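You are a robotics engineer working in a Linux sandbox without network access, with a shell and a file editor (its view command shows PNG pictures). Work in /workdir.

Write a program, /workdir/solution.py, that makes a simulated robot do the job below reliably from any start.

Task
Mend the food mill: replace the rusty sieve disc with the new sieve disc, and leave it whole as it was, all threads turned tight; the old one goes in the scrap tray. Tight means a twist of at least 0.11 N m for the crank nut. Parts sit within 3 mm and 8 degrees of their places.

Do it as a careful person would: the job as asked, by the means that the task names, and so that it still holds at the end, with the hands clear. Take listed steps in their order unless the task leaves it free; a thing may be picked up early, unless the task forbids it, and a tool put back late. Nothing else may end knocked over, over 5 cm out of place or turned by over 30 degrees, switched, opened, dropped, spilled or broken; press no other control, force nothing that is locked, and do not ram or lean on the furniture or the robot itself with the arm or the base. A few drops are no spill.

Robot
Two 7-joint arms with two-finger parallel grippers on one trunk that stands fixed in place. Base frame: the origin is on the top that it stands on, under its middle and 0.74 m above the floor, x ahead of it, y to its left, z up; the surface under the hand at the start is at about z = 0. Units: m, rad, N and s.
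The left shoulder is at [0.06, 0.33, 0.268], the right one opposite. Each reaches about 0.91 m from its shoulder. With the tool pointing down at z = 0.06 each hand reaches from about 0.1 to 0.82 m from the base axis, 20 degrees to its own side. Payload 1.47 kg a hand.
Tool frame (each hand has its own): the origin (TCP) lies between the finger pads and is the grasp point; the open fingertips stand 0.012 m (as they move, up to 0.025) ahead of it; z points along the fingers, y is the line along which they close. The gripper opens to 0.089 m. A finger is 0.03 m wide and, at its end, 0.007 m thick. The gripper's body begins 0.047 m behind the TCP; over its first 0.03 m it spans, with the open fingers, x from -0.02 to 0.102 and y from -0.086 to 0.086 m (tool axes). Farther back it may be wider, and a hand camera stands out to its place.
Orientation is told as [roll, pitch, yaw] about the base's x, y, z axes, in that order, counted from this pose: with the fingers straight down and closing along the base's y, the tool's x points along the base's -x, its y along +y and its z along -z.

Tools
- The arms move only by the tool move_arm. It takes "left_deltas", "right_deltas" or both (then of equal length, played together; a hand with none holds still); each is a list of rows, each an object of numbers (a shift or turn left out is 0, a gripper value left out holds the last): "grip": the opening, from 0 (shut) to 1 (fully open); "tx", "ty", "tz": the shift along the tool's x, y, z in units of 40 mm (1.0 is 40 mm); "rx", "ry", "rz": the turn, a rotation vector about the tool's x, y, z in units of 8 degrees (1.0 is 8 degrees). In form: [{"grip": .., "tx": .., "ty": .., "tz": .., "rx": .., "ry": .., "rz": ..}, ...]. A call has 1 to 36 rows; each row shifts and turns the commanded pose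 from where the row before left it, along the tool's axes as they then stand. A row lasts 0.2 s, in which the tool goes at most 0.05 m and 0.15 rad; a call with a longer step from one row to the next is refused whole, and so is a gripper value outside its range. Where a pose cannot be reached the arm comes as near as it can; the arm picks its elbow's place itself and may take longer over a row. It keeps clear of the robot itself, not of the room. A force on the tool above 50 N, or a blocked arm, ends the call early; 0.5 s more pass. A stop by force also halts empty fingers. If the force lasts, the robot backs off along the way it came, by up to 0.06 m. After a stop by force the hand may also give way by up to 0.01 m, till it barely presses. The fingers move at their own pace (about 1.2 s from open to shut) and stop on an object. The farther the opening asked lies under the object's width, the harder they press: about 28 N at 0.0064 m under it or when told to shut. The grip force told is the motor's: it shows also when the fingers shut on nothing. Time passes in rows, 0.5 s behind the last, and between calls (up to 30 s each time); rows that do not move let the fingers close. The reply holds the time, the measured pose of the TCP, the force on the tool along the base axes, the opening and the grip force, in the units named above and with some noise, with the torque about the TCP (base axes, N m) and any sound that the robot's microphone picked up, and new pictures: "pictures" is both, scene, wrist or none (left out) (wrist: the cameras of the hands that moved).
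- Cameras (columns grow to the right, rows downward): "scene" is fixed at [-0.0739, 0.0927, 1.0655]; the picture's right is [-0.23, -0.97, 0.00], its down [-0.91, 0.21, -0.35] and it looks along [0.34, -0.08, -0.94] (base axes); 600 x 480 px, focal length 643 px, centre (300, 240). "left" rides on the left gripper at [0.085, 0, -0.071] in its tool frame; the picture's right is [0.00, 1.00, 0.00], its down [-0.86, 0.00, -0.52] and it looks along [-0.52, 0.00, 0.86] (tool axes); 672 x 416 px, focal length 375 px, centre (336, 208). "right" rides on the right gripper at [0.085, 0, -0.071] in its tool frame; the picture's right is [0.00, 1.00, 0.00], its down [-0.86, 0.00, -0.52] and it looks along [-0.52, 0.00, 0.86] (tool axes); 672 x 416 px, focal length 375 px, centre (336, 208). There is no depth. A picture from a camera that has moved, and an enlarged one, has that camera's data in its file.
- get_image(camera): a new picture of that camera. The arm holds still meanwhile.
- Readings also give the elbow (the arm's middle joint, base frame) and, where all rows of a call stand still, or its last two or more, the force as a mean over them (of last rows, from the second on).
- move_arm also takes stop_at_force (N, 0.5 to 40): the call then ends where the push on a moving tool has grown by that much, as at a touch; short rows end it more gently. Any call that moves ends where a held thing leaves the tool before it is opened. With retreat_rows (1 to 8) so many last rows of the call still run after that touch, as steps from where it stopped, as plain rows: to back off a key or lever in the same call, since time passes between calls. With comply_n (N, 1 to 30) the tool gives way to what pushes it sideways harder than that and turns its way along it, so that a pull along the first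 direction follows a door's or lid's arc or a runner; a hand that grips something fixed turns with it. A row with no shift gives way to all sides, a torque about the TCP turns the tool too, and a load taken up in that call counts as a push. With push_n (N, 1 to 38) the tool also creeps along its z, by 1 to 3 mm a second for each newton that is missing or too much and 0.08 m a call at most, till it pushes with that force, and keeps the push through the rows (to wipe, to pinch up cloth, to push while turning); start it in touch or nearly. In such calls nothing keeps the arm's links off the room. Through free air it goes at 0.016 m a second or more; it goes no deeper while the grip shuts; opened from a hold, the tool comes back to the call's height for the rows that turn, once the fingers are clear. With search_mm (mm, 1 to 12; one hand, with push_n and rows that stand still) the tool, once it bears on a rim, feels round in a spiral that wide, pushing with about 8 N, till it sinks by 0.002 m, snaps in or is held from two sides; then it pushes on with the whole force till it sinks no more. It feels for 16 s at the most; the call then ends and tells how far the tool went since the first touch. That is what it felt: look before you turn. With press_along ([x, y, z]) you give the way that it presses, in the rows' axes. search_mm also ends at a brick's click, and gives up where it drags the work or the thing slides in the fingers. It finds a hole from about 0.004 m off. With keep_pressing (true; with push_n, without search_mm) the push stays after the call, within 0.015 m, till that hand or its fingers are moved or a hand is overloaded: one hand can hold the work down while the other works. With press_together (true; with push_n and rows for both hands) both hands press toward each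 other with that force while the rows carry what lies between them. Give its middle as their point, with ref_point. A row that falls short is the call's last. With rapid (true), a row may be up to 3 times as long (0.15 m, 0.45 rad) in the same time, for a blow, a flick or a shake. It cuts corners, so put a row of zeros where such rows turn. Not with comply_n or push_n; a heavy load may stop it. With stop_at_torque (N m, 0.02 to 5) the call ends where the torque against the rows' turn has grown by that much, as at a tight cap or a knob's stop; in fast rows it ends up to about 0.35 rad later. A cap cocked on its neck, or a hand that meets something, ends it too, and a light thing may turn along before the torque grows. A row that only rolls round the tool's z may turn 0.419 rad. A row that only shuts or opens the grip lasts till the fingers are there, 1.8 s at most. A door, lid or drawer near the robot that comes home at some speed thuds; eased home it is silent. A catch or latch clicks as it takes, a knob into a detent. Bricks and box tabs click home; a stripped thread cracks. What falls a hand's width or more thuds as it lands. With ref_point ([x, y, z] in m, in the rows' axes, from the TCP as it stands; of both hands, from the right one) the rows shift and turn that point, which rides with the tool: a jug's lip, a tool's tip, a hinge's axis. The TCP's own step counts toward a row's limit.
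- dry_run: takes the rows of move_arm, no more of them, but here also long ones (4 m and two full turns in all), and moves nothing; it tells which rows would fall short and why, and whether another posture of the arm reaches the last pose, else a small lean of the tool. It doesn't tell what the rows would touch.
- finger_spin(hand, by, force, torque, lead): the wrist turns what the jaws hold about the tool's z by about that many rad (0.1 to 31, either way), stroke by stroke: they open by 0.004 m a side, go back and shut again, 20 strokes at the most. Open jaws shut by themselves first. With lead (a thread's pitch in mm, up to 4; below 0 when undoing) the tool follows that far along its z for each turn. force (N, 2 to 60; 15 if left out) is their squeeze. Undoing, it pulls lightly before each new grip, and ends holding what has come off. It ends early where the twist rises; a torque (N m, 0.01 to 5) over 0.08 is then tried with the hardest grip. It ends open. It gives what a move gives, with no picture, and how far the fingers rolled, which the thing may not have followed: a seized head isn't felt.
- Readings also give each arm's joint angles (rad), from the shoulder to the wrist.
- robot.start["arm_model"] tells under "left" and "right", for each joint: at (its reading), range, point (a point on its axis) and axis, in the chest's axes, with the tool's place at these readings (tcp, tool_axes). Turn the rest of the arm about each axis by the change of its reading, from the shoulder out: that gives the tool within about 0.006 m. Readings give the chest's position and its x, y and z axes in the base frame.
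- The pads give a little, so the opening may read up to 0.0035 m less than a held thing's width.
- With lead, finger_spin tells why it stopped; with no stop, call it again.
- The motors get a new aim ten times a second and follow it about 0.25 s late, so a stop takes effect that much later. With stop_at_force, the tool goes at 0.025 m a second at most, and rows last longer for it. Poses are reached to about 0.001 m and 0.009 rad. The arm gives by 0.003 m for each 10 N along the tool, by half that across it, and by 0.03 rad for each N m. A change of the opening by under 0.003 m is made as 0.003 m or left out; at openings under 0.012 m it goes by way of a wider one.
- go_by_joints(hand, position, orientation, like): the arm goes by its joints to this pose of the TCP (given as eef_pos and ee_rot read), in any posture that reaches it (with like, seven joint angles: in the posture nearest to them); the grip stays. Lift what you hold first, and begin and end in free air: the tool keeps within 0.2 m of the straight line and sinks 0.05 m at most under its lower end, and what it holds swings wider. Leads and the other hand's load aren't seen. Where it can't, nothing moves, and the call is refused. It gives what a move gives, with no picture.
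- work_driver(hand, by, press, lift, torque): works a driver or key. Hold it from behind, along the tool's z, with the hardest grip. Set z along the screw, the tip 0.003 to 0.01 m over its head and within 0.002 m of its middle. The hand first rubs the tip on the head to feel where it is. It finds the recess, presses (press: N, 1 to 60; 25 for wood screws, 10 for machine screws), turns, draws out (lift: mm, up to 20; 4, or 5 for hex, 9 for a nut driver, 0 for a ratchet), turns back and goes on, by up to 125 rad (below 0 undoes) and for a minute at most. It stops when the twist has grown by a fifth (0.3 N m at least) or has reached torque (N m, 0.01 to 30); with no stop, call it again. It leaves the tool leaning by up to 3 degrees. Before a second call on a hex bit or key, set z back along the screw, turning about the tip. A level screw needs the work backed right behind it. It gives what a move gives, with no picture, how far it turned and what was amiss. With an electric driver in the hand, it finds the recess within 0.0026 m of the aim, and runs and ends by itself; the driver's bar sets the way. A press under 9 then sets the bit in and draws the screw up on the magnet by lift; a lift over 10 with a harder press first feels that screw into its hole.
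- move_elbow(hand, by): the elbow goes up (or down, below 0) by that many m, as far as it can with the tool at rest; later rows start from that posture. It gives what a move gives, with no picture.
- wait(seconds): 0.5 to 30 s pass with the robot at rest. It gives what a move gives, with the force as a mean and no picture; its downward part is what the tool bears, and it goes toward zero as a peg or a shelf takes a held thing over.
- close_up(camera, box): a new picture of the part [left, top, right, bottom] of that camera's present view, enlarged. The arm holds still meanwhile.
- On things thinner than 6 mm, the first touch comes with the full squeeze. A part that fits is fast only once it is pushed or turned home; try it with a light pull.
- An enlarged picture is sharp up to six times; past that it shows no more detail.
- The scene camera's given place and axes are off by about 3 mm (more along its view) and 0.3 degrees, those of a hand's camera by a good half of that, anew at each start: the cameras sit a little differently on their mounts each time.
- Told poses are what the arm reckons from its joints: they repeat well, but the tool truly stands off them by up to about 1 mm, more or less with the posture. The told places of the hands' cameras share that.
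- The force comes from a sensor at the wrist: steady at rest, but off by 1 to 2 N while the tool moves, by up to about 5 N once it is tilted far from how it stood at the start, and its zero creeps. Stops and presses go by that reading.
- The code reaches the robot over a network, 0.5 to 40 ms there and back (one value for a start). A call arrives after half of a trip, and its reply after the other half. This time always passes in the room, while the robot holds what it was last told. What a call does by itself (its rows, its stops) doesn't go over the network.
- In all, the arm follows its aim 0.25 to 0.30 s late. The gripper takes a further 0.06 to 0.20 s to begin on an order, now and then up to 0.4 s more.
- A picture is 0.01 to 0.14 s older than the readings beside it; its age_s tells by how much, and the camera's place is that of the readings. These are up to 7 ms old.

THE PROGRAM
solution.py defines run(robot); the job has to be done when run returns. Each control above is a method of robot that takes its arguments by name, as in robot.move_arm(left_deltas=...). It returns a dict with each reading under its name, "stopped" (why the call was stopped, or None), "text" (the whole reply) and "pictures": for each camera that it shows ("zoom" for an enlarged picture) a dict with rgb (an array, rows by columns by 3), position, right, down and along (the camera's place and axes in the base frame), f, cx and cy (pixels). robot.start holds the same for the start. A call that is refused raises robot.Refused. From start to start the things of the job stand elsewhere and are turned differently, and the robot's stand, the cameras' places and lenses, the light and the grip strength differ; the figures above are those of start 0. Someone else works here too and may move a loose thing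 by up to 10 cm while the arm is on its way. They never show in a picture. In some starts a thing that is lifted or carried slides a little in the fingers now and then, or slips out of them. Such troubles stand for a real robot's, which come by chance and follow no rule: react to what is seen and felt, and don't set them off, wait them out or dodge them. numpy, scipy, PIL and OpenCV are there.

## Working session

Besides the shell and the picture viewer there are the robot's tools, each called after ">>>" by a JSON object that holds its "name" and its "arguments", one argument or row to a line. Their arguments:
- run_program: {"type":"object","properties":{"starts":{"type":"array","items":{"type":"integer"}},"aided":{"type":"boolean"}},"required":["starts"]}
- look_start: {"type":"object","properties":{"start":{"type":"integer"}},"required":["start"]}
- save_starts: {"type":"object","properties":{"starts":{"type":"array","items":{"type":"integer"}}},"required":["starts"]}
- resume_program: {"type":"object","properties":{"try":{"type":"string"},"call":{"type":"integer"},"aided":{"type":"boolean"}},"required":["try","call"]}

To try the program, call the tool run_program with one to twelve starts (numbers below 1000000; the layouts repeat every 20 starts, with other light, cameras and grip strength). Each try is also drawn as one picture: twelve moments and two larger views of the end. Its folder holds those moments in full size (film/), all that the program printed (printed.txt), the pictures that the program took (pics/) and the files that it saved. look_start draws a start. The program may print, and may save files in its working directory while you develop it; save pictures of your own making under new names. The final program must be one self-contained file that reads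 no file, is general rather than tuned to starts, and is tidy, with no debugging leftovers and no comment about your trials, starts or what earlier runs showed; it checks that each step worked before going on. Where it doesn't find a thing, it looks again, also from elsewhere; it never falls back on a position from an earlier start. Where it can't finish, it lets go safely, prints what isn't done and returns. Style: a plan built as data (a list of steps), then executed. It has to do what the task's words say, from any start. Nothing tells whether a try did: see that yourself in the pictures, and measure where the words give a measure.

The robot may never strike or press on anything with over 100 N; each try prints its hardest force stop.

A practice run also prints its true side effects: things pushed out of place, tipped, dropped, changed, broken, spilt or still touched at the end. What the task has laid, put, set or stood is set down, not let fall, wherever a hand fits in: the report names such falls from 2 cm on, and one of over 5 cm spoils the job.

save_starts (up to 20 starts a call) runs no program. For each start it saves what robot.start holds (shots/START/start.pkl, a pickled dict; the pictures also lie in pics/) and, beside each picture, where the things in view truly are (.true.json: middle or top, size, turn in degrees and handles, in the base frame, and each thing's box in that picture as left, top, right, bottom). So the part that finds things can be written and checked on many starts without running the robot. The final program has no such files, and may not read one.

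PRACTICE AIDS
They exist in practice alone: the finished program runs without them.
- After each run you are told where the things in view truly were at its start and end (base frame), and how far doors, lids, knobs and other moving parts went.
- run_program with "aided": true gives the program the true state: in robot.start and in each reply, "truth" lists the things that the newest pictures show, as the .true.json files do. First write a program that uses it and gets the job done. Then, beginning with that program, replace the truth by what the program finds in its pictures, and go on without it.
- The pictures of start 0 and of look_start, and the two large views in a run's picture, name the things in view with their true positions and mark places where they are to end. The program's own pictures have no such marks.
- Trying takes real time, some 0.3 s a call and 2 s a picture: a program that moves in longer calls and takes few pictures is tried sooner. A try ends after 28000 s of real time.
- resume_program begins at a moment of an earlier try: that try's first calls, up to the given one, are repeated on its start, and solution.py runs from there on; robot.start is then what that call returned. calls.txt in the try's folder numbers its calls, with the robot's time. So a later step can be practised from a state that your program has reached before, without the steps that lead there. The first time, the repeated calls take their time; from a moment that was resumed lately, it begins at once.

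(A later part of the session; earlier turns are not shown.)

```bash
cd /workdir; cat src/f_hand.py src/g_table.py
```

```text
# ---------------------------------------------------------------- the arms

TO_TOOL = np.array([-1.0, 1.0, -1.0])       # from a hand's axes to its tool's
STILL = {'tx': 0.0}
FULL_OPENING = 0.0888
WRIST_LIMIT = 2.75
BODY_Z, WRIST_Z = 0.047, 0.247              # where the gripper's body begins, and the wrist's middle, over the TCP
CLEAR_Z = 0.145                             # above the mill and all that lies on the table
TALL, HAND_RADIUS = 0.27, 0.135             # how high an unknown thing may be, and how far the gripper's body stands out
LOOK_DOWN = 0.45                            # the pitch at which the camera looks about straight down


class Slipped(Trouble):
    """A part has left the fingers."""

    def __init__(self, part, pose):
        super().__init__(f'the {part.name} slipped out of the fingers')
        self.part, self.pose = part, pose


class OutOfReach(Trouble):
    """The arm fell short of a pose."""


class Link:
    """The robot, with its newest readings."""

    def __init__(self, robot):
        self.robot, self.readings = robot, dict(robot.start)

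    def call(self, control, **arguments):
        try:
            reply = getattr(self.robot, control)(**arguments)
        except self.robot.Refused as refusal:
            raise Trouble(f'{control} was refused: {refusal}') from refusal
        self.readings.update(reply)
        log_call(self, control, arguments, reply)  #D
        return reply


def row_between(a, b):
    shift = TO_TOOL * (a.R.T @ (b.p - a.p)) / 0.04
    turn = TO_TOOL * Rotation.from_matrix(a.R.T @ b.R).as_rotvec() / np.radians(8)
    return dict(zip(('tx', 'ty', 'tz', 'rx', 'ry', 'rz'), map(float, np.r_[shift, turn])))


def roll_rows(angle, rate, lead=0.0):
    """Rows that turn about the fingers' axis, anticlockwise from above, and rise by lead for each turn."""
    count = int(np.ceil(abs(angle) / rate))
    return [{'rz': float(-angle / count / np.radians(8)), 'tz': float(-lead * angle / count / (2 * np.pi) / 0.04)} for _ in range(count)]


def lift_row(by):
    return {'tz': -by / 0.04}


def grip_row(opening):
    return {'grip': float(min(1.0, opening / FULL_OPENING))}


@cache
def hull(opening):
    """Points that fill the fingers and cover the gripper's body and the wrist, in the hand's frame."""
    wrist = [ring(radius, z, 24) for radius, z in ((0.05, 0.13), (0.076, 0.2), (0.11, 0.215), (0.126, 0.25))]
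    boxes = finger_boxes(opening) + [((-0.102, -0.086, z), (0.02, 0.086, z)) for z in (BODY_Z, 0.08)]
    return np.vstack([lattice(*box, 0.007) for box in boxes] + wrist)


@cache
def swept_hull(opening):
    return np.vstack([hull(opening) + by * UP for by in (0, 0.03, 0.06)])


def fits_round(points, hold):
    """Whether the fingers can come down round these points (hand's frame) and shut for this hold."""
    x, y, z = points[:, 0], np.abs(points[:, 1]), points[:, 2]
    in_the_way = (x > -0.102) & (x < 0.02) & (y < 0.086) & (z > BODY_Z - 0.003)
    for low, high in finger_boxes(hold.opening)[:4]:
        in_the_way |= (np.abs(x) < high[0]) & (y > hold.width / 2 + 0.002) & (y < high[1]) & (z > low[2])
    return not in_the_way.any()


class Hand:
    """One arm. Its roll is the hand's yaw counted from the line out of its base; the wrist allows 0 to 2 pi."""

    def __init__(self, link, name, table):
        self.link, self.name, self.table = link, name, table
        self.side = 1 if name == 'left' else -1
        self.base = np.array([0.06, 0.33 * self.side, 0.0])
        self.mount, self.palette = None, None       # of its camera
        self.part, self.hold = None, None           # what it holds, with that part's pose in its frame
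        self.idle_force = 0.0                       # the upward force that it read before it last gripped
        self.gripped_width = 0.0                    # and the opening after that
        self.tried = []                             # poses that are not worth a second try

    def reading(self, name):
        return self.link.readings[f'{self.name}_{name}']

    @property
    def pose(self):
        return Pose(np.array(self.reading('eef_pos')), Rotation.from_euler('xyz', self.reading('ee_rot')).as_matrix())

    @property
    def opening(self):
        return self.reading('opening')

    @property
    def wrist(self):
        return self.reading('joint angles')[6]

    @property
    def twist(self):
        return self.reading('wrist_torque')[2]

    def bearing(self, point):
        return float(np.arctan2(point[1] - self.base[1], point[0] - self.base[0]))

    def yaw_for(self, point, roll):
        return self.bearing(point) + self.side * roll

    def yaw_with_wrist(self, point, wrist):
        """The hand's yaw over the point with its wrist at that angle, in the arm's present posture."""
        return self.pose.yaw + self.bearing(point) - self.bearing(self.pose.p) + self.side * (wrist - self.wrist)

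    def roll_for(self, point, yaw):
        return (self.side * (yaw - self.bearing(point))) % (2 * np.pi)

    @property
    def easy_roll(self):
        return float(np.clip(self.wrist + np.pi, 0.9, 5.4))

    def over(self, point, z, roll, pitch=0.0):
        return Pose.at(at_height(point, z), self.yaw_for(point, roll), pitch)

    def room_to_turn(self, direction):
        """How far the wrist can still turn anticlockwise (direction 1) or clockwise (-1)."""
        return WRIST_LIMIT - self.side * direction * self.wrist

    def strain(self, pose):
        """How awkward the pose is for the arm; from 1 on it is hardly in reach."""
        roll = self.roll_for(pose.p, pose.yaw)
        span = np.linalg.norm(pose.backed(WRIST_Z).p - self.base - 0.268 * UP)
        return 0.02 * abs(roll - self.easy_roll) + max(0.0, abs(roll - np.pi) - 2.45) + 10 * max(0.0, 0.22 - span, span - 0.66)

    def discomfort(self, places):
        """How far places on the table lie outside the ring that is easy to reach, or behind the robot's trunk."""
        offsets = (places - self.base) * (1, 1, 0)
        reach = np.linalg.norm(offsets, axis=-1)
        past_trunk = np.linalg.norm(self.base + offsets * np.clip(-(offsets @ self.base) / (reach ** 2 + 1e-9), 0, 1)[..., None], axis=-1)
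        return sum(np.maximum(0, excess) for excess in (0.28 - reach, reach - 0.58, 0.2 - past_trunk, 0.18 - places[..., 0]))

    def play(self, rows, **options):
        """Plays the rows; tells whether a stop that the options ask for ended them."""
        for first in range(0, len(rows), 36):
            stopped = self.link.call('move_arm', **{f'{self.name}_deltas': rows[first:first + 36]}, **options)['stopped']
            if self.part and ('left the tool' in (stopped or '') or self.opening < min(0.008, self.gripped_width - 0.005)):
                part, self.part = self.part, None
                raise Slipped(part, self.pose @ self.hold)
            if stopped and options and 'asked' in stopped:
                return True
            if stopped:
                raise Trouble(stopped)
        return False

    def path(self, a, b, step, most=np.inf):
        """Poses from a to b, the wrist's way round and wide of the arm's own base."""
        sweep, turn = wrap(self.bearing(b.p) - self.bearing(a.p)), wrap(b.yaw - a.yaw)
        if min(a.p[2], b.p[2]) > CLEAR_Z + 0.02:
            turn = min(turn + np.array([-2, 0, 2]) * np.pi,
                       key=lambda t: max(abs(self.wrist + self.side * (t - sweep)), 2.9) + 0.01 * abs(t))

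        def place(share):
            point = a.p + share * (b.p - a.p)
            least = min(0.27, (1 - share) * apart(a.p, self.base) + share * apart(b.p, self.base))
            return point + heading(self.bearing(point)) * max(0.0, least - apart(point, self.base))

        length = 20 * np.linalg.norm(np.diff([place(share) for share in np.linspace(0, 1, 21)], axis=0), axis=1).max()
        count = int(np.clip(np.ceil(max(length / step, (abs(turn) + np.linalg.norm(b.lean - a.lean)) / 0.14)), 1, most))
        return [Pose(place(share), turned((a.yaw + share * turn) * UP) @ turned(a.lean + share * (b.lean - a.lean)))
                for share in np.arange(1, count + 1) / count]

    def rows_through(self, poses):
        return [row_between(a, b) for a, b in zip([self.pose] + poses, poses)]

    def go(self, target, step=0.035, opening=None):
        """Goes to the pose and comes to rest there."""
        rows = self.rows_through(self.path(self.pose, target, step))
        if opening is not None:
            rows[0].update(grip_row(opening))
        self.play(rows + [STILL] * 3)
        if np.linalg.norm(self.pose.p - target.p) > 0.008 or self.pose.angle_to(target) > 0.08:
            self.tried.append(target)
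            raise OutOfReach(f'the {self.name} hand fell short of {target.p.round(3)}')

    def settle(self, target, tolerance):
        for _ in range(5):
            if apart(self.pose.p, target.p) < tolerance and self.pose.angle_to(target) < 0.012:
                return
            self.go(target)

    def feel(self, target, force, slowly=0.01, crawl=0.002):
        """Goes to the pose, at a crawl over the last stretch; tells whether it met a push before."""
        here = self.pose
        way = np.linalg.norm(target.p - here.p)
        near = Pose(target.p + (here.p - target.p) * slowly / way, target.R) if way > slowly else here
        poses = ([] if near is here else self.path(here, near, 0.005)) + self.path(near, target, crawl)
        return self.play(self.rows_through(poses), stop_at_force=force)

    def slide(self, target, force, slowly=0.01):
        """Feels on through a passing drag; tells whether it got there."""
        for _ in range(4):
            before = self.pose.p
            if not self.feel(target, force, slowly):
                return True
            if np.linalg.norm(self.pose.p - before) < 0.002:
                break
        return False

    def lowest(self, R):
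        """How far under the TCP the lowest point of the hand or of its part lies, in this attitude."""
        points = np.vstack([hull(0.04)] + ([self.hold.apply(self.part.shape.cloud)] if self.part else []))
        return float(-(points @ R[2]).min())

    def clear(self, pose):
        """The pose, raised if need be until the hand and its part pass over everything."""
        return Pose(at_height(pose.p, max(pose.p[2], CLEAR_Z + self.lowest(pose.R))), pose.R)

    def rise(self, by_feel=False):
        """Up to the clear height. A hand that leans first draws back along its fingers, and ends upright."""
        if self.pose.tilt > 0.2 and self.pose.p[2] < 0.11:
            self.slide(self.pose.backed(0.06), 7, slowly=0.001)
        up = self.clear(self.pose)
        with suppress(OutOfReach):
            if up.p[2] > self.pose.p[2] + 0.006:
                if not by_feel:
                    self.go(up, step=0.02)
                elif not self.slide(up, 7, slowly=0.001):
                    raise Trouble(f'the {self.name} hand is caught')
        if up.tilt > 0.5:
            self.get_to(self.clear(Pose.at(up.p, up.yaw)))

    def route(self, target):
        """Poses at the clear height from here to over the target, with the hand upright on the way."""
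        if apart(self.pose.p, target.p) < 0.02 and self.pose.angle_to(target) < 0.3:
            return []
        first, last = self.clear(self.pose), self.clear(target)
        ending = ([self.clear(Pose.at(last.p, last.yaw))] if last.tilt > 0.5 else []) + [last]
        return [first] + self.detour(first, ending[0]) + ending

    def detour(self, a, b):
        """Poses between a and b that draw the hand up and in from what may be tall; none if the straight way is free."""
        room = self.table.headroom()
        if min(a.p[2], b.p[2]) > TALL + 0.05 or room(np.linspace(a.p, b.p, 20)).min() > HAND_RADIUS:
            return []
        rays = np.array([heading(angle) for angle in np.linspace(self.bearing(a.p), self.bearing(b.p), 20)])
        reach = max(np.arange(0.7, 0.27, -0.02), key=lambda reach: min(HAND_RADIUS, room(self.base + reach * rays).min()))
        high = [Pose(at_height(pose.p, max(pose.p[2], TALL - BODY_Z + 0.01)), pose.R) for pose in (a, b)]
        drawn = [Pose(pose.p - max(0.0, apart(pose.p, self.base) - reach) * ray, pose.R) for pose, ray in zip(high, rays[[0, -1]])]
        stops = [a, high[0], *drawn, high[1], b]
        return [pose for before, pose in zip(stops, stops[1:-1]) if np.linalg.norm(pose.p - before.p) > 0.01 or pose.angle_to(before) > 0.1]

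    def reaches(self, *targets):
        """Whether a dry run gets to the first pose and on through the others."""
        if any(apart(pose.p, targets[0].p) < 0.03 and pose.angle_to(targets[0]) < 0.25 for pose in self.tried):
            return False
        stops = [self.pose] + self.route(targets[0]) + list(targets)
        poses = [pose for a, b in zip(stops, stops[1:]) for pose in self.path(a, b, 0.08, most=6)]
        reply = self.link.call('dry_run', **{f'{self.name}_deltas': self.rows_through(poses)})
        return 'fall short' not in reply['text']

    def travel(self, target, opening=None):
        """Goes to the pose over whatever is in the way."""
        if self.route(target):
            self.rise()
        stops = self.route(target)[1:]
        for stop in stops:
            if stop.p[2] < TALL and self.table.headroom()(stop.p) < 0.1 and self.feel(stop, 8, slowly=0.001):
                self.tried.append(target)
                raise Trouble(f'the {self.name} hand met something on its way')
            self.get_to(stop, opening)
        if stops:
            self.raise_elbow()
        if stops and stops[-1].p[2] == target.p[2]:
            return
        if not stops and opening is not None:
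            self.play([grip_row(opening)])
        if target.p[2] < min(self.pose.p[2] - 0.01, self.clear(target).p[2]) and self.feel(target, 6, slowly=0.001):
            self.tried.append(target)
            raise Trouble(f'the {self.name} hand met something on its way down')
        self.go(target, step=0.02)

    def get_to(self, target, opening=None):
        """Goes to a pose in free air; where the arm falls short, by way of its natural posture high over the table."""
        with suppress(OutOfReach):
            return self.go(target, opening=opening)
        with suppress(OutOfReach):
            self.go(self.clear(self.pose.raised(-0.1)).raised(0.1))
        high = Pose(at_height(target.p, max(target.p[2], self.pose.p[2])), target.R)
        like = [-self.side * self.bearing(target.p), -0.5, 0.0, 2.4, 0.0, 1.3, self.roll_for(target.p, target.yaw) - np.pi]
        try:
            self.link.call('go_by_joints', hand=self.name, position=high.p.tolist(), like=[float(angle) for angle in like],
                           orientation=Rotation.from_matrix(high.R).as_euler('xyz').tolist())
        except Trouble as trouble:
            raise OutOfReach(str(trouble)) from trouble
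        self.go(target)

    def raise_elbow(self):
        """An elbow that has sunk aside uses up the wrist's range."""
        if self.pose.tilt < 0.2 and abs(wrap(self.wrist + np.pi - self.roll_for(self.pose.p, self.pose.yaw))) > 0.55:
            self.link.call('move_elbow', hand=self.name, by=0.3)

    def rest(self):
        place = self.base + 0.32 * heading(self.side) + 0.36 * UP
        if np.linalg.norm(self.pose.p - place) > 0.03:
            self.travel(self.over(place, place[2], self.easy_roll))

    def shut_on(self, part, width):
        self.idle_force = self.reading('force')[2]
        self.play([grip_row(0.0)])
        self.gripped_width = self.opening
        if abs(self.opening - width) > 0.0032:
            raise Trouble(f'the fingers shut to {self.opening} m, not on the {part.name}')

    def let_go(self):
        self.part = None
        self.play([grip_row(max(self.opening + 0.016, 0.038 if self.opening > 0.01 else 0.0))])

    def regrip(self, height, direction):
        """Opens a little, winds the wrist back for a stroke in that direction and shuts again at that height."""
        self.play([grip_row(self.gripped_width + 0.01), lift_row(height - self.pose.p[2])]
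                  + roll_rows(-direction * self.room_to_turn(-direction), 0.41) + [STILL, grip_row(0.0)])
        if abs(self.opening - self.gripped_width) > 0.004:
            raise Trouble(f'the {self.name} hand lost its grip')

    def tug(self):
        """Pulls a millimetre at a time and reads the force at rest; tells whether what it holds is fast."""
        for count in range(1, 7):
            self.play([lift_row(0.001)] + [STILL] * 3)
            note('tug', self.pose.p[2], self.reading('force'), self.idle_force)  #D
            if self.reading('force')[2] < self.idle_force - 2.5:
                self.play([lift_row(-0.001 * count)])
                return True
        return False


# ---------------------------------------------------------------- free room on the table

class Table:
    """A map of the places where the bare table, or a thing that is known, has been seen."""
    CELL = 0.01

    def __init__(self):
        self.grid = np.stack(np.meshgrid(np.arange(-0.1, 0.9, self.CELL), np.arange(-0.9, 0.9, self.CELL), [0]), -1)[:, :, 0]
        self.known = np.zeros(self.grid.shape[:2], bool)

    def distance(self, point):
        return np.linalg.norm(self.grid[..., :2] - point[:2], axis=-1)

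    def take_in(self, view):
        self.known |= view.shows_table(self.grid) & (self.distance(view.camera.p) < 1.5 * view.camera.p[2])

    def explain(self, circles):
        for centre, radius in circles:
            self.known |= self.distance(centre) < radius + 0.025

    def without_gaps(self, width=0.03):
        size = round(width / self.CELL)
        return cv2.morphologyEx(self.known.astype(np.uint8), cv2.MORPH_CLOSE, np.ones((size, size), np.uint8))

    def lookup(self, image):
        return lambda points: sample(image, *np.moveaxis((points - self.grid[0, 0])[..., :2] / self.CELL, -1, 0))

    def ground(self):
        """A function that tells of points whether a part could lie there."""
        return self.lookup(self.without_gaps(0.13) * np.all([self.distance(foot) > 0.085 for foot in ROBOT_FEET], axis=0))

    def headroom(self):
        """A function that gives, for points, the distance to the nearest large unknown place but the robot's own stand."""
        known = self.without_gaps(0.07) | (self.grid[..., 0] < 0.16)
        return self.lookup(cv2.distanceTransform(known, cv2.DIST_L2, 5) * self.CELL)

    def room(self, circles):
        """A function that gives, for points, the distance to the nearest circle or unknown place."""
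        room = cv2.distanceTransform(self.without_gaps(), cv2.DIST_L2, 5) * self.CELL
        for centre, radius in circles:
            room = np.minimum(room, self.distance(centre) - radius).astype(np.float32)
        return self.lookup(room)


class Relief:
    """The tops and bottoms of the known things, with ever wider margins. What is unknown may be tall."""
    CELL = 0.002
    MARGINS, COSTS = (0.0, 0.004, 0.012, 0.03), np.array([0.4, 0.05, 0.02, 0.005])

    def __init__(self, table, points):
        self.corner = table.grid[0, 0]
        unknown = cv2.resize(table.without_gaps(), None, fx=table.CELL / self.CELL, fy=table.CELL / self.CELL) == 0
        columns, rows = np.clip(np.round(self.cells(points)).astype(int).T, 0, np.array(unknown.shape)[::-1, None] - 1)
        self.tops, self.bottoms = [], []
        for way, layers in ((1, self.tops), (-1, self.bottoms)):
            ends = np.full(unknown.shape, -1, np.float32)
            np.maximum.at(ends, (rows, columns), way * points[:, 2])
            ends = cv2.morphologyEx(ends, cv2.MORPH_CLOSE, np.ones((3, 3), np.uint8))
            for margin in self.MARGINS:
                size = 2 * round(margin / self.CELL) + 1
                layer = np.where(unknown & (margin > 0), np.float32(TALL), ends)
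                layers.append(way * (cv2.dilate(layer, cv2.getStructuringElement(cv2.MORPH_ELLIPSE, (size, size))) + np.float32(margin)))
        self.tops, self.bottoms = np.dstack(self.tops), np.dstack(self.bottoms) - np.float32(0.007)

    def cells(self, points):
        return (points - self.corner)[:, :2] / self.CELL

    def crowding(self, points):
        """The cost of a body that fills these points; infinite if it would run into something."""
        if points[:, 2].min() < -0.0005:
            return np.inf
        tops, bottoms = (sample(layers, *self.cells(points).T, nearest=True) for layers in (self.tops, self.bottoms))
        counts = np.count_nonzero((bottoms < points[:, 2:]) & (points[:, 2:] < tops), axis=0)
        return float(self.COSTS @ np.sqrt(counts)) if counts[0] <= 8 else np.inf
```

```bash
cd /workdir; cat src/h_scene.py
```

```text
# ---------------------------------------------------------------- knowing what is where

VIEWPOINTS = [((0.38, 0.30), 0.5), ((0.33, 0.22), 1.4), ((0.38, 0.5), 2.6)]     # place, mirrored for the right hand, and roll
MORE_VIEWPOINTS = [((0.36, 0.02), 0.9), ((0.26, 0.1), 4.4)]
SEARCH_PLACES = [(0.3, 0.0), (0.32, -0.35), (0.32, 0.35), (0.6, -0.3), (0.6, 0.3), (0.25, -0.62), (0.25, 0.62)]


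def stands(pose):
    """Whether a thing stands upright on the table or on the tray's floor."""
    return pose.tilt < 0.12 and pose.p[2] < TRAY_FLOOR + 0.003


class Scene:
    """What is known of the things, and the ways of looking that keep it up to date."""

    def __init__(self, robot):
        link, self.table = Link(robot), Table()
        self.left, self.right = Hand(link, 'left', self.table), Hand(link, 'right', self.table)
        self.working = None     # the hand in use; the other one rests
        self.mill = None        # its pose, with the origin on the table
        self.seats = {part: Pose(part.seat_z * UP) for part in (OLD_DISC, *STACK)}
        self.fitted = {}        # the parts on the post; their poses, like the seats, in the mill's frame
        self.lying = {}         # the poses of the loose things
        self.lost = {}          # the last known poses of the things that have to be looked for
        self.shunned = []       # places where something unknown lies

    def pose_of(self, thing):
        return self.mill @ self.fitted[thing] if thing in self.fitted else self.lying[thing]

    def forget(self, thing):
        self.fitted.pop(thing, None)
        self.lying.pop(thing, None)

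    def lose(self, thing, pose):
        self.forget(thing)
        self.lost[thing] = pose

    def put(self, thing, pose):
        """Notes where a thing is: on the post, standing, or however it has come to lie."""
        self.forget(thing)
        self.lost.pop(thing, None)
        if apart(pose.p, self.mill.p) < 0.004 and pose.tilt < 0.45 and pose.p[2] > 0.02:
            self.fitted[thing] = self.mill.inverse() @ pose
        elif stands(pose):
            self.lying[thing] = Pose.at(at_height(pose.p, TRAY_FLOOR * self.over_tray(pose.p)), pose.yaw)
        else:
            self.lying[thing] = pose

    def over_tray(self, point, margin=0.0):
        return TRAY in self.lying and bool(np.abs(self.lying[TRAY].inverse().apply(point)[:2]).max() < 0.078 - margin)

    def over_mill(self, point):
        return apart(point, self.mill.p) < RIM_RADIUS + 0.01

    def in_the_way(self, hand, but=None):
        """The shapes, with their poses, that may hide something from this hand's camera."""
        shapes = [(part.shape, self.pose_of(part)) for part in self.fitted if part is not but]
        return shapes + [(RIM, self.mill)] + ([(hand.part.shape, hand.pose @ hand.hold)] if hand.part else [])

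    def footprints(self, tall_only=False):
        circles = [(self.mill.p, RIM_RADIUS if tall_only else 0.11)]
        circles += [(self.mill.apply([-x, 0, 0]), 0.015) for x in (0.11, 0.14, 0.17, 0.195)]
        circles += [(place, 0.02) for place in self.shunned if not tall_only]
        return circles + [(pose.apply(thing.shape.middle), thing.radius) for thing, pose in self.lying.items() if thing is PADDLE or not tall_only]

    def relief(self, but=None):
        self.table.explain(self.footprints())
        clouds = [self.pose_of(thing).apply(thing.shape.cloud) for thing in (*self.fitted, *self.lying) if thing is not but]
        return Relief(self.table, np.vstack(clouds + [self.mill.apply(MILL_CLOUD)]))

    # -------- looking

    def look(self, hand):
        picture = hand.link.call('get_image', camera=hand.name)['pictures'][hand.name]
        view = View(picture, hand.pose, hand.opening, hand.mount or Pose(), hand.palette)
        hand.palette = view.palette
        if not hand.part:
            self.table.take_in(view)
        log_view(self, hand, view)  #D
        return view

    def view_from(self, hand, pose):
        """A view from that pose, or from as near to it as the arm gets."""
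        with suppress(OutOfReach):
            hand.travel(pose, opening=None if hand.part else FULL_OPENING)
        return self.look(hand)

    def overviews(self, hand, viewpoints):
        return (self.view_from(hand, hand.over((x, y * hand.side), 0.42, roll, LOOK_DOWN)) for (x, y), roll in viewpoints)

    def views_round(self, hand, place, z):
        """Three views of the place, from different sides."""
        point = hand.base + np.clip(apart(place, hand.base), 0.26, 0.58) * heading(hand.bearing(place))
        rolls = (1.3, 3.1, 4.9) if hand.easy_roll < np.pi else (4.9, 3.1, 1.3)
        return (self.view_from(hand, hand.over(point, z, roll, 0.15 if z < 0.3 else 0.35)) for roll in rolls)

    def survey(self):
        views, middle = [], np.array([0.32, 0.0, 0.0])
        for viewpoints in (VIEWPOINTS, MORE_VIEWPOINTS):
            for hand in (self.left, self.right):
                self.use(hand, calibrated=False)
                views += self.overviews(hand, viewpoints)
            centre = find_rim(views, middle, 0.4)
            yaw = None if centre is None else find_handle(views, centre)
            found = {thing: max((find_standing(view, thing, middle, 0.6) for view in views), key=lambda fit: fit[0])[1] for thing in (TRAY, NEW_DISC)}
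            if yaw is not None and all(found.values()):
                self.mill, self.lying = Pose.at(centre, yaw), found
                self.table.explain(self.footprints())
                return
        raise Trouble('the mill, the tray and the new disc are not all to be seen')

    def use(self, hand, calibrated=True):
        """Gets the other hand out of the way."""
        (self.left if hand is self.right else self.right).rest()
        self.working = hand
        if calibrated and hand.mount is None:
            self.calibrate(hand)

    def calibrate(self, hand):
        """Looks at the mill's rim from all sides, to learn how the camera sits on the hand."""
        views = []
        for roll, z in ((0.8, 0.24), (2.35, 0.175), (3.9, 0.22), (5.45, 0.175)):
            hand.travel(hand.over(self.mill.p, z, roll), opening=0.05)
            views.append(self.look(hand))
            if self.track_mill(hand, views[-1]) > 0.015:
                raise Trouble('the mill has moved')
        mount, centre = calibrate(views, self.mill.p)
        note('mount', hand.name, mount.p * 1e3, np.degrees(mount.lean), [round(quality([view], RIM, Pose(centre)), 2) for view in views])  #D
        yaw = find_handle(views, centre)
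        if yaw is None or min(quality([view], RIM, Pose(centre)) for view in views) < 0.6:
            raise Trouble('the views of the mill do not agree')
        hand.mount, self.mill = mount, Pose.at(centre, yaw)
        return views

    def study_mill(self):
        """Notes how the crank and the paddle stand, to put them back the same way."""
        hand = self.right
        self.use(hand, calibrated=False)
        views = self.calibrate(hand)
        self.fitted = {part: self.seats[part] for part in (OLD_DISC, NUT)}
        guesses = [self.mill @ Pose.at(CRANK.seat_z * UP, yaw) for yaw in yaws_of(CRANK, 0.08)]
        score, crank = locate(views, CRANK.shape, guesses, (0.002, 0.002, 0), FLAT, self.in_the_way(hand))
        note('crank', score, crank.p, np.degrees(crank.yaw))  #D
        if score < 0.36:
            raise Trouble('the crank is not to be seen on the mill')
        self.fitted[CRANK] = self.seats[CRANK] = Pose.at(CRANK.seat_z * UP, crank.yaw - self.mill.yaw)
        seats = [Pose.at(PADDLE.seat_z * UP, self.seats[CRANK].yaw + k * np.pi / 2) for k in range(4)]
        note('paddle', [round(quality(views, PADDLE.shape, self.mill @ seat, self.in_the_way(hand)), 2) for seat in seats])  #D
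        self.seats[PADDLE] = max(seats, key=lambda seat: quality(views, PADDLE.shape, self.mill @ seat, self.in_the_way(hand)))
        self.fitted[PADDLE] = self.seats[PADDLE]

    def track_mill(self, hand, view):
        """Brings the mill's pose up to date, with more views if need be; tells by how much its place changed."""
        before = self.mill.p
        centre = find_rim([view], before, 0.014, self.in_the_way(hand), depth=0.0 if hand.mount else 0.007)
        if centre is not None:
            yaw = find_handle([view], centre, self.in_the_way(hand))
            self.mill = Pose.at(centre, self.mill.yaw if yaw is None else yaw)
            compare('food mill bowl', self.mill)  #D
            return apart(centre, before)
        for view in chain(self.views_round(hand, before, 0.32), self.overviews(hand, VIEWPOINTS + MORE_VIEWPOINTS)):
            centre = find_rim([view], before, 0.25, self.in_the_way(hand)[-1:])
            yaw = None if centre is None else find_handle([view], centre, self.in_the_way(hand)[-1:])
            if yaw is not None:
                self.mill = Pose.at(centre, yaw)
                return np.inf
        raise Trouble('the mill is not to be seen')

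    def track(self, hand, view, thing):
        """Brings the pose of a standing or fitted thing up to date; tells by how much it changed."""
        if thing in self.fitted:
            return self.track_mill(hand, view)
        before = self.lying[thing]
        _, pose = find_standing(view, thing, before.p, 0.16, self.in_the_way(hand), before)
        if pose is None:
            self.lose(thing, before)
            self.seek(thing)
            return np.inf
        compare(thing.name, pose)  #D
        self.lying[thing] = pose if thing.period else Pose(pose.p, before.R)
        return apart(pose.p, before.p) + (0.03 * abs(wrap(pose.yaw - before.yaw, thing.period)) if thing.period else 0)

    def seek(self, thing):
        """Looks for a lost thing: closely where it was last, and then all over the table, until it is sure."""
        last, best = self.lost[thing], (0, None)
        for place, z in [(last.p, 0.24), (last.p, 0.42)] + [(at_height(place, 0.0), 0.42) for place in SEARCH_PLACES]:
            spare, pose = self.look_for(thing, place, z, last)
            for _ in range(3):
                if pose is not None and thing is not TRAY and (z > 0.3 or apart(pose.p, place) > 0.05):
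                    place, z = pose.p, 0.24
                    spare, pose = self.look_for(thing, place, z, pose)
            best = max(best, (spare, pose), key=lambda fit: fit[0])
            if spare > 0.1:
                break
        if best[1] is None:
            raise Trouble(f'the {thing.name} is not to be seen')
        compare(thing.name, best[1])  #D
        self.put(thing, best[1])

    def look_for(self, thing, place, z, guess):
        hand = min((self.left, self.right), key=lambda hand: hand.discomfort(place) + 0.05 * (hand is not self.working) - bool(hand.part))
        self.use(hand)
        outward = (place - self.mill.p) * (1, 1, 0)
        under_rim = 0.03 < np.linalg.norm(outward) < 0.16 and place[2] < 0.06 and not in_bowl(place - self.mill.p, 0.0)
        views = list(self.views_round(hand, self.mill.p + 0.17 * outward / np.linalg.norm(outward) if under_rim else place, z))
        if apart(place, self.mill.p) < 0.1:
            self.track_mill(hand, views[-1])
        return self.make_out(hand, views, thing, place, z, guess)

    def make_out(self, hand, views, thing, place, z, guess):
        for part in (CRANK, PADDLE):        # a knock may have turned them
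            if part in self.fitted and apart(place, self.mill.p) < 0.3:
                pose = find_near(views, part, self.pose_of(part), self.in_the_way(hand, but=part), loose=part is CRANK)
                self.fitted[part] = self.mill.inverse() @ pose if pose else self.fitted[part]
        others = self.in_the_way(hand) + [(other.shape, pose) for other, pose in self.lying.items()]
        if thing is TRAY:
            return max((find_standing(view, thing, place, z, others) for view in views), key=lambda fit: fit[0])
        views = [view.kept_to(self.table.ground(), self.mill) for view in views]
        return find_fallen(views, thing, place, z, self.mill, others, self.table.headroom(), [guess, self.mill @ self.seats[thing]])

    def see_in_place(self, hand, view, part, loose=False):
        """Checks that the part is close to where it should be, and notes where exactly."""
        pose = find_near([view], part, self.pose_of(part), self.in_the_way(hand, but=part), loose)
        if pose is None:
            if part in self.fitted:
                self.lose(part, self.pose_of(part))
            raise Trouble(f'the {part.name} is not where it was expected')
        compare(part.name, pose)  #D
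        if part in self.fitted:
            self.fitted[part] = self.mill.inverse() @ pose
        else:
            self.lying[part] = pose
        if part is CRANK and part in self.fitted:       # the paddle turns with it
            self.fitted[PADDLE] = Pose.at(PADDLE.seat_z * UP, self.fitted[CRANK].yaw + self.seats[PADDLE].yaw - self.seats[CRANK].yaw)
        return pose

    def see_hold(self, hand, view):
        """Notes how the part sits in the fingers; tells whether it could be seen."""
        hold = find_held(view, hand.part, hand.hold)
        hand.hold = hold or hand.hold
        compare(hand.part.name, hold and hand.pose @ hold)  #D
        return hold is not None
```

```bash
cd /workdir; cat src/i_handling.py
```

```text
# ---------------------------------------------------------------- taking parts and putting them down

PALM_Z = 0.072          # the TCP's height where the palm touches the post
HOLD_DOWN, EASE_OFF = lift_row(-0.0012), lift_row(0.0012)   # a push on the nut keeps the mill from turning along


class Handling(Scene):
    """Takes parts from wherever they are, and sets them down."""

    def __init__(self, robot):
        super().__init__(robot)
        self.free_turn = 0.0    # how far the nut can surely be turned before it bears

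    # -------- choosing

    @staticmethod
    def first_in_reach(hand, options, limit):
        """Of the options (cost, poses to go through, choice), the cheapest choice that the arm can carry out."""
        failed = []
        for cost, poses, choice in sorted(options, key=lambda option: option[0]):
            if cost > limit or len(failed) > 24:
                break
            if all(poses[-1].angle_to(pose) > 0.16 for pose in failed):
                if hand.reaches(*poses):
                    note('chosen', hand.name, cost, len(options), len(failed), poses[-1].p, np.degrees(poses[-1].lean), hand.roll_for(poses[-1].p, poses[-1].yaw))  #D
                    return choice
                failed.append(poses[-1])
        note('none', hand.name, len(options), len(failed), min([option[0] for option in options], default=0))  #D
        return None

    def poised(self, grasp):
        """The pose from which the hand comes at a part, along its fingers."""
        return grasp.backed(max(0.055, (0.175 if self.over_mill(grasp.p) else 0.095) - grasp.p[2]))

    def ways_to_take(self, hand, part, holds):
        pose, seat, relief = self.pose_of(part), self.mill @ self.seats[part], self.relief(but=part)
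        for hold in holds:
            grasp = pose @ hold.pose.inverse()
            if grasp.tilt > 1.15 or part in self.fitted and hold.pose.tilt > 0.01:
                continue
            cost = hold.cost + hand.strain(grasp) + 10 * max(0.0, -hold.pose.apply(part.shape.middle)[0]) * (part is CRANK)
            if part.period and part.is_held_true(hold.pose):
                cost += max(0.0, abs(hand.roll_for(seat.p, seat.yaw - hold.pose.yaw) - np.pi) - 2.2)
            for extra, variant in ((0.0, hold), (0.6, replace(hold, spread=0.009))):
                if part not in self.fitted:
                    extra += relief.crowding(grasp.apply(swept_hull(variant.opening)))
                if part in self.fitted or extra < np.inf and fits_round(hold.pose.apply(part.shape.cloud), variant):
                    yield cost + extra, (self.poised(grasp), grasp), variant
                    break

    def choose_hold(self, part):
        """The hand to take the part with, and its hold: if possible one that the part can be fitted with."""
        hands = (self.left, self.right) if part is OLD_DISC else (self.right, self.left)
        for askew in (False, True):
            for hand in hands:
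                if apart(self.pose_of(part).p, hand.base) < 0.8:
                    self.use(hand)
                    options = list(self.ways_to_take(hand, part, part.all_holds if askew else part.true_holds))
                    hold = self.first_in_reach(hand, options, 9 if askew else 1.5)
                    if hold:
                        return hand, hold
        cover = next((other for other in (CRANK, PADDLE) if other in self.fitted), None)
        if part in self.fitted or not self.over_mill(self.pose_of(part).p) or cover is None:
            self.left.tried, self.right.tried = [], []
            if part in self.lying:
                self.lose(part, self.lying[part])
            raise Trouble(f'there is no way to take the {part.name}')
        self.lay_aside(cover)
        self.lose(part, self.lying[part])
        self.seek(part)
        return self.choose_hold(part)

    def spot_for(self, hand):
        """A free place for the held part: near the mill, in easy reach, and away from all that is tall or unknown."""
        spots = self.table.grid.reshape(-1, 3)
        way = self.mill.p + np.linspace(0.2, 1.0, 6)[:, None, None] * (spots - self.mill.p)
        room, headroom = self.table.room(self.footprints())(spots), self.table.headroom()(way)
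        hand_room = self.table.room(self.footprints(tall_only=True) + [(foot, 0.1) for foot in ROBOT_FEET])(spots)
        lacks = [(12, hand.part.radius + 0.05 - room), (5, 0.13 - hand_room), (0.7 if hand.hold.tilt < 0.5 else 4, 0.2 - hand_room),
                 (2, HAND_RADIUS + 0.1 - headroom[-1]), (3, HAND_RADIUS + 0.01 - headroom.min(axis=0))]
        cost = np.linalg.norm(spots - self.mill.p, axis=1) + 5 * hand.discomfort(spots) + sum(weight * np.maximum(0, lack) for weight, lack in lacks)
        log_map(self, spots[cost.argmin()], cost.min())  #D
        return spots[cost.argmin()]

    def placing(self, hand, spot):
        """The hand's pose that sets its part on the spot, as nearly upright as the hand can lean."""
        hold, shape, relief = hand.hold, hand.part.shape, self.relief()
        righting = np.cross(hold.R[:, 2], UP)
        righting *= hold.tilt / max(np.linalg.norm(righting), 1e-9)
        cloud, body, options = hold.apply(shape.cloud), hull(round(hand.opening + 0.016, 3)), []
        for angle in np.arange(hold.tilt, -1e-6, -0.08):
            lean = turned(righting * angle / max(hold.tilt, 1e-9))
            under_part, under_hand = -(cloud @ lean[2]).min(), -(body @ lean[2]).min()
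            fall = max(0.0, under_hand - under_part)
            if fall > 0.01 or angle > 1.15:
                continue
            for roll in np.arange(0.6, 5.75, 0.15):
                R = turned(hand.yaw_for(spot, roll) * UP) @ lean
                pose = Pose(at_height(spot - R @ hold.apply(shape.middle), spot[2] + under_part + fall), R)
                cost = 2 * (hold.tilt - angle) + 20 * fall + hand.strain(pose) + relief.crowding(pose.apply(body))
                options.append((cost, (pose.raised(0.09), pose), pose))
        pose = self.first_in_reach(hand, options, 9)
        if pose is None:
            raise Trouble(f'there is no way to set the {hand.part.name} down at {spot.round(2)}')
        return pose

    # -------- taking a part

    def fetch(self, part):
        """Gets the part into a hand, from the mill or from where it lies; gives that hand."""
        for _ in range(5):
            hand, hold = self.choose_hold(part)
            grip = self.grip_by_sight if part in self.fitted or stands(self.lying[part]) else self.grip_by_feel
            pose = grip(hand, part, hold)
            if pose is not None:
                break
        else:
            raise Trouble(f'the {part.name} does not stay in its place')
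        if part is NUT and part in self.fitted:
            self.unscrew(hand)
            pose = hand.pose @ hold.pose
        hand.part, hand.hold = part, hand.pose.inverse() @ pose
        hand.hold.p[1] = hold.pose.p[1]
        self.forget(part)
        hand.rise(by_feel=pose.p[2] > 0.002)
        return hand

    def grip_by_sight(self, hand, part, hold):
        """Comes down round the part, centres the fingers on it and shuts them; gives its pose, or None if it has moved."""
        hand.travel(self.poised(self.pose_of(part) @ hold.pose.inverse()), opening=hold.opening)
        view = self.look(hand)
        if self.track(hand, view, part) > 0.012:
            return None
        if part is CRANK and part in self.fitted:
            self.see_in_place(hand, view, part, loose=True)
        grasp = self.pose_of(part) @ hold.pose.inverse()
        hand.settle(self.poised(grasp), 0.001)
        on_palm = part in self.fitted and grasp.p[2] < PALM_Z
        if hand.feel(grasp, 3, slowly=0.014 if on_palm else 0.004) and not (on_palm and hand.pose.p[2] < PALM_Z + 0.002):
            hand.tried.append(self.poised(grasp))
            raise Trouble(f'the hand met something on its way down to the {part.name}')
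        hand.play([STILL])
        pose = self.see_in_place(hand, self.look(hand), part, loose=part is CRANK and part in self.fitted)
        off = (hand.pose.inverse() @ pose @ hold.pose.inverse()).p * (1, 1, 0)
        if np.linalg.norm(off) > 0.0012:
            hand.go(Pose(hand.pose.apply(off), hand.pose.R))
        hand.shut_on(part, hold.width)
        return pose

    def grip_by_feel(self, hand, part, hold):
        """Takes a part that lies askew. A touch may shift it, so it counts as lost until it is held."""
        pose = self.lying[part]
        grasp = pose @ hold.pose.inverse()
        self.lose(part, pose)
        hand.tried.append(self.poised(grasp))
        hand.travel(self.poised(grasp), opening=hold.opening)
        hand.settle(self.poised(grasp), 0.001)
        if not hand.slide(grasp, 3, slowly=0.006):
            note('touched', np.linalg.norm(hand.pose.p - grasp.p), hand.reading('force'))  #D
            if np.linalg.norm(hand.pose.p - grasp.p) > 0.005:
                raise Trouble(f'the hand met something on its way to the {part.name}')
            hand.play([lift_row(0.002)])
        hand.shut_on(part, hold.width)
        del self.lost[part]
        return pose

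    def nut_turned(self, angle):
        self.fitted[NUT] = Pose(max(NUT.seat_z, self.fitted[NUT].p[2] + PITCH * angle / (2 * np.pi)) * UP)
        self.free_turn = max(0.0, self.free_turn + angle)

    def regrip_nut(self, hand, direction):
        hand.regrip(self.fitted[NUT].p[2] - NUT.true_holds[0].pose.p[2], direction)

    def unscrew(self, hand):
        """Turns the gripped nut stroke by stroke, until a light pull shows it to be off its thread."""
        self.nut_turned(0.0)
        if self.fitted[NUT].p[2] > POST_TOP - 0.005 and not hand.tug():
            return
        if hand.room_to_turn(1) < 2.5:
            self.regrip_nut(hand, 1)
        hand.play([HOLD_DOWN] + roll_rows(1.4, 0.06, PITCH) + [EASE_OFF])
        note('loosened', hand.pose.p, hand.reading('force'), hand.twist)  #D
        for _ in range(16):
            angle = hand.room_to_turn(1)
            hand.play(roll_rows(angle, 0.41, PITCH) + [STILL])
            note('undo', self.free_turn, hand.pose.p, hand.reading('force'), hand.opening, hand.wrist)  #D
            if not hand.tug():
                return
            hand.play(roll_rows(-0.4, 0.41, PITCH))     # so that it is not let go on the very end of its thread
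            self.nut_turned(angle - 0.4)
            self.regrip_nut(hand, 1)
        raise Trouble('the nut does not come off')

    # -------- putting a part down

    def set_down(self, hand, spot, hold_seen):
        """Lowers the held part by feel until it bears, lets go and looks how it has come to rest."""
        part, target = hand.part, self.placing(hand, spot)
        if hand.route(target):
            hand.travel(target.raised(0.09))
        hand.go(Pose(at_height(target.p, hand.pose.p[2]), target.R))
        bears = hand.feel(target.raised(-0.014), 3, slowly=0.024, crawl=0.0025)
        note('contact', bears, hand.pose.p[2] - target.p[2], np.degrees((hand.pose @ hand.hold).tilt))  #D
        if hold_seen and (not bears or hand.pose.p[2] > target.p[2] + 0.016):
            raise Trouble(f'the {part.name} did not come to stand')
        pose = Pose(at_height(hand.pose.p, target.p[2]), hand.pose.R) @ hand.hold
        hand.let_go()
        self.lose(part, pose)
        hand.go(hand.pose.backed(0.07), step=0.02)
        if hold_seen and pose.tilt < 0.12 and target.tilt < 0.35:
            self.put(part, Pose.at(at_height(pose.p, 0.0), pose.yaw))
            self.track(hand, self.look(hand), part)
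        else:
            self.seek(part)

    def park(self, hand):
        """Sets the held part down on a free place."""
        part, spot = hand.part, self.spot_for(hand)
        self.shunned.append(spot)       # until it has proved good
        hand.travel(self.placing(hand, spot).raised(0.09))
        view = self.look(hand)
        hold_seen = self.see_hold(hand, view)
        ground = spot + np.vstack([ring(share * (part.radius + 0.015), 0.0, 24) for share in (0.3, 0.55, 0.8, 1.0)])
        held = hand.pose @ hand.hold
        ground = ground[view.open_to(ground, [(part.shape, Pose(held.p + shift, held.R)) for shift in ring(0.005, 0.0, 6)])]
        note('ground', len(ground), view.shows_table(ground).sum())  #D
        if hold_seen and np.count_nonzero(~view.shows_table(ground)) > 12:
            raise Trouble('something lies on the chosen place')
        self.set_down(hand, spot, hold_seen)
        self.shunned.pop()

    def is_scrapped(self, part):
        pose = self.lying.get(part)
        return part is OLD_DISC and pose is not None and self.over_tray(pose.p, 0.054) and pose.apply(part.shape.middle)[2] < 0.025

    def lay_aside(self, part):
        """Gets the part to stand upright on the open table; one that has fallen over may take several rounds."""
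        for _ in range(6):
            pose = self.lying.get(part)
            if self.is_scrapped(part) or pose is not None and stands(pose) and not self.over_tray(pose.p):
                return
            self.park(self.fetch(part))
        raise Trouble(f'the {part.name} does not come to stand upright')
```

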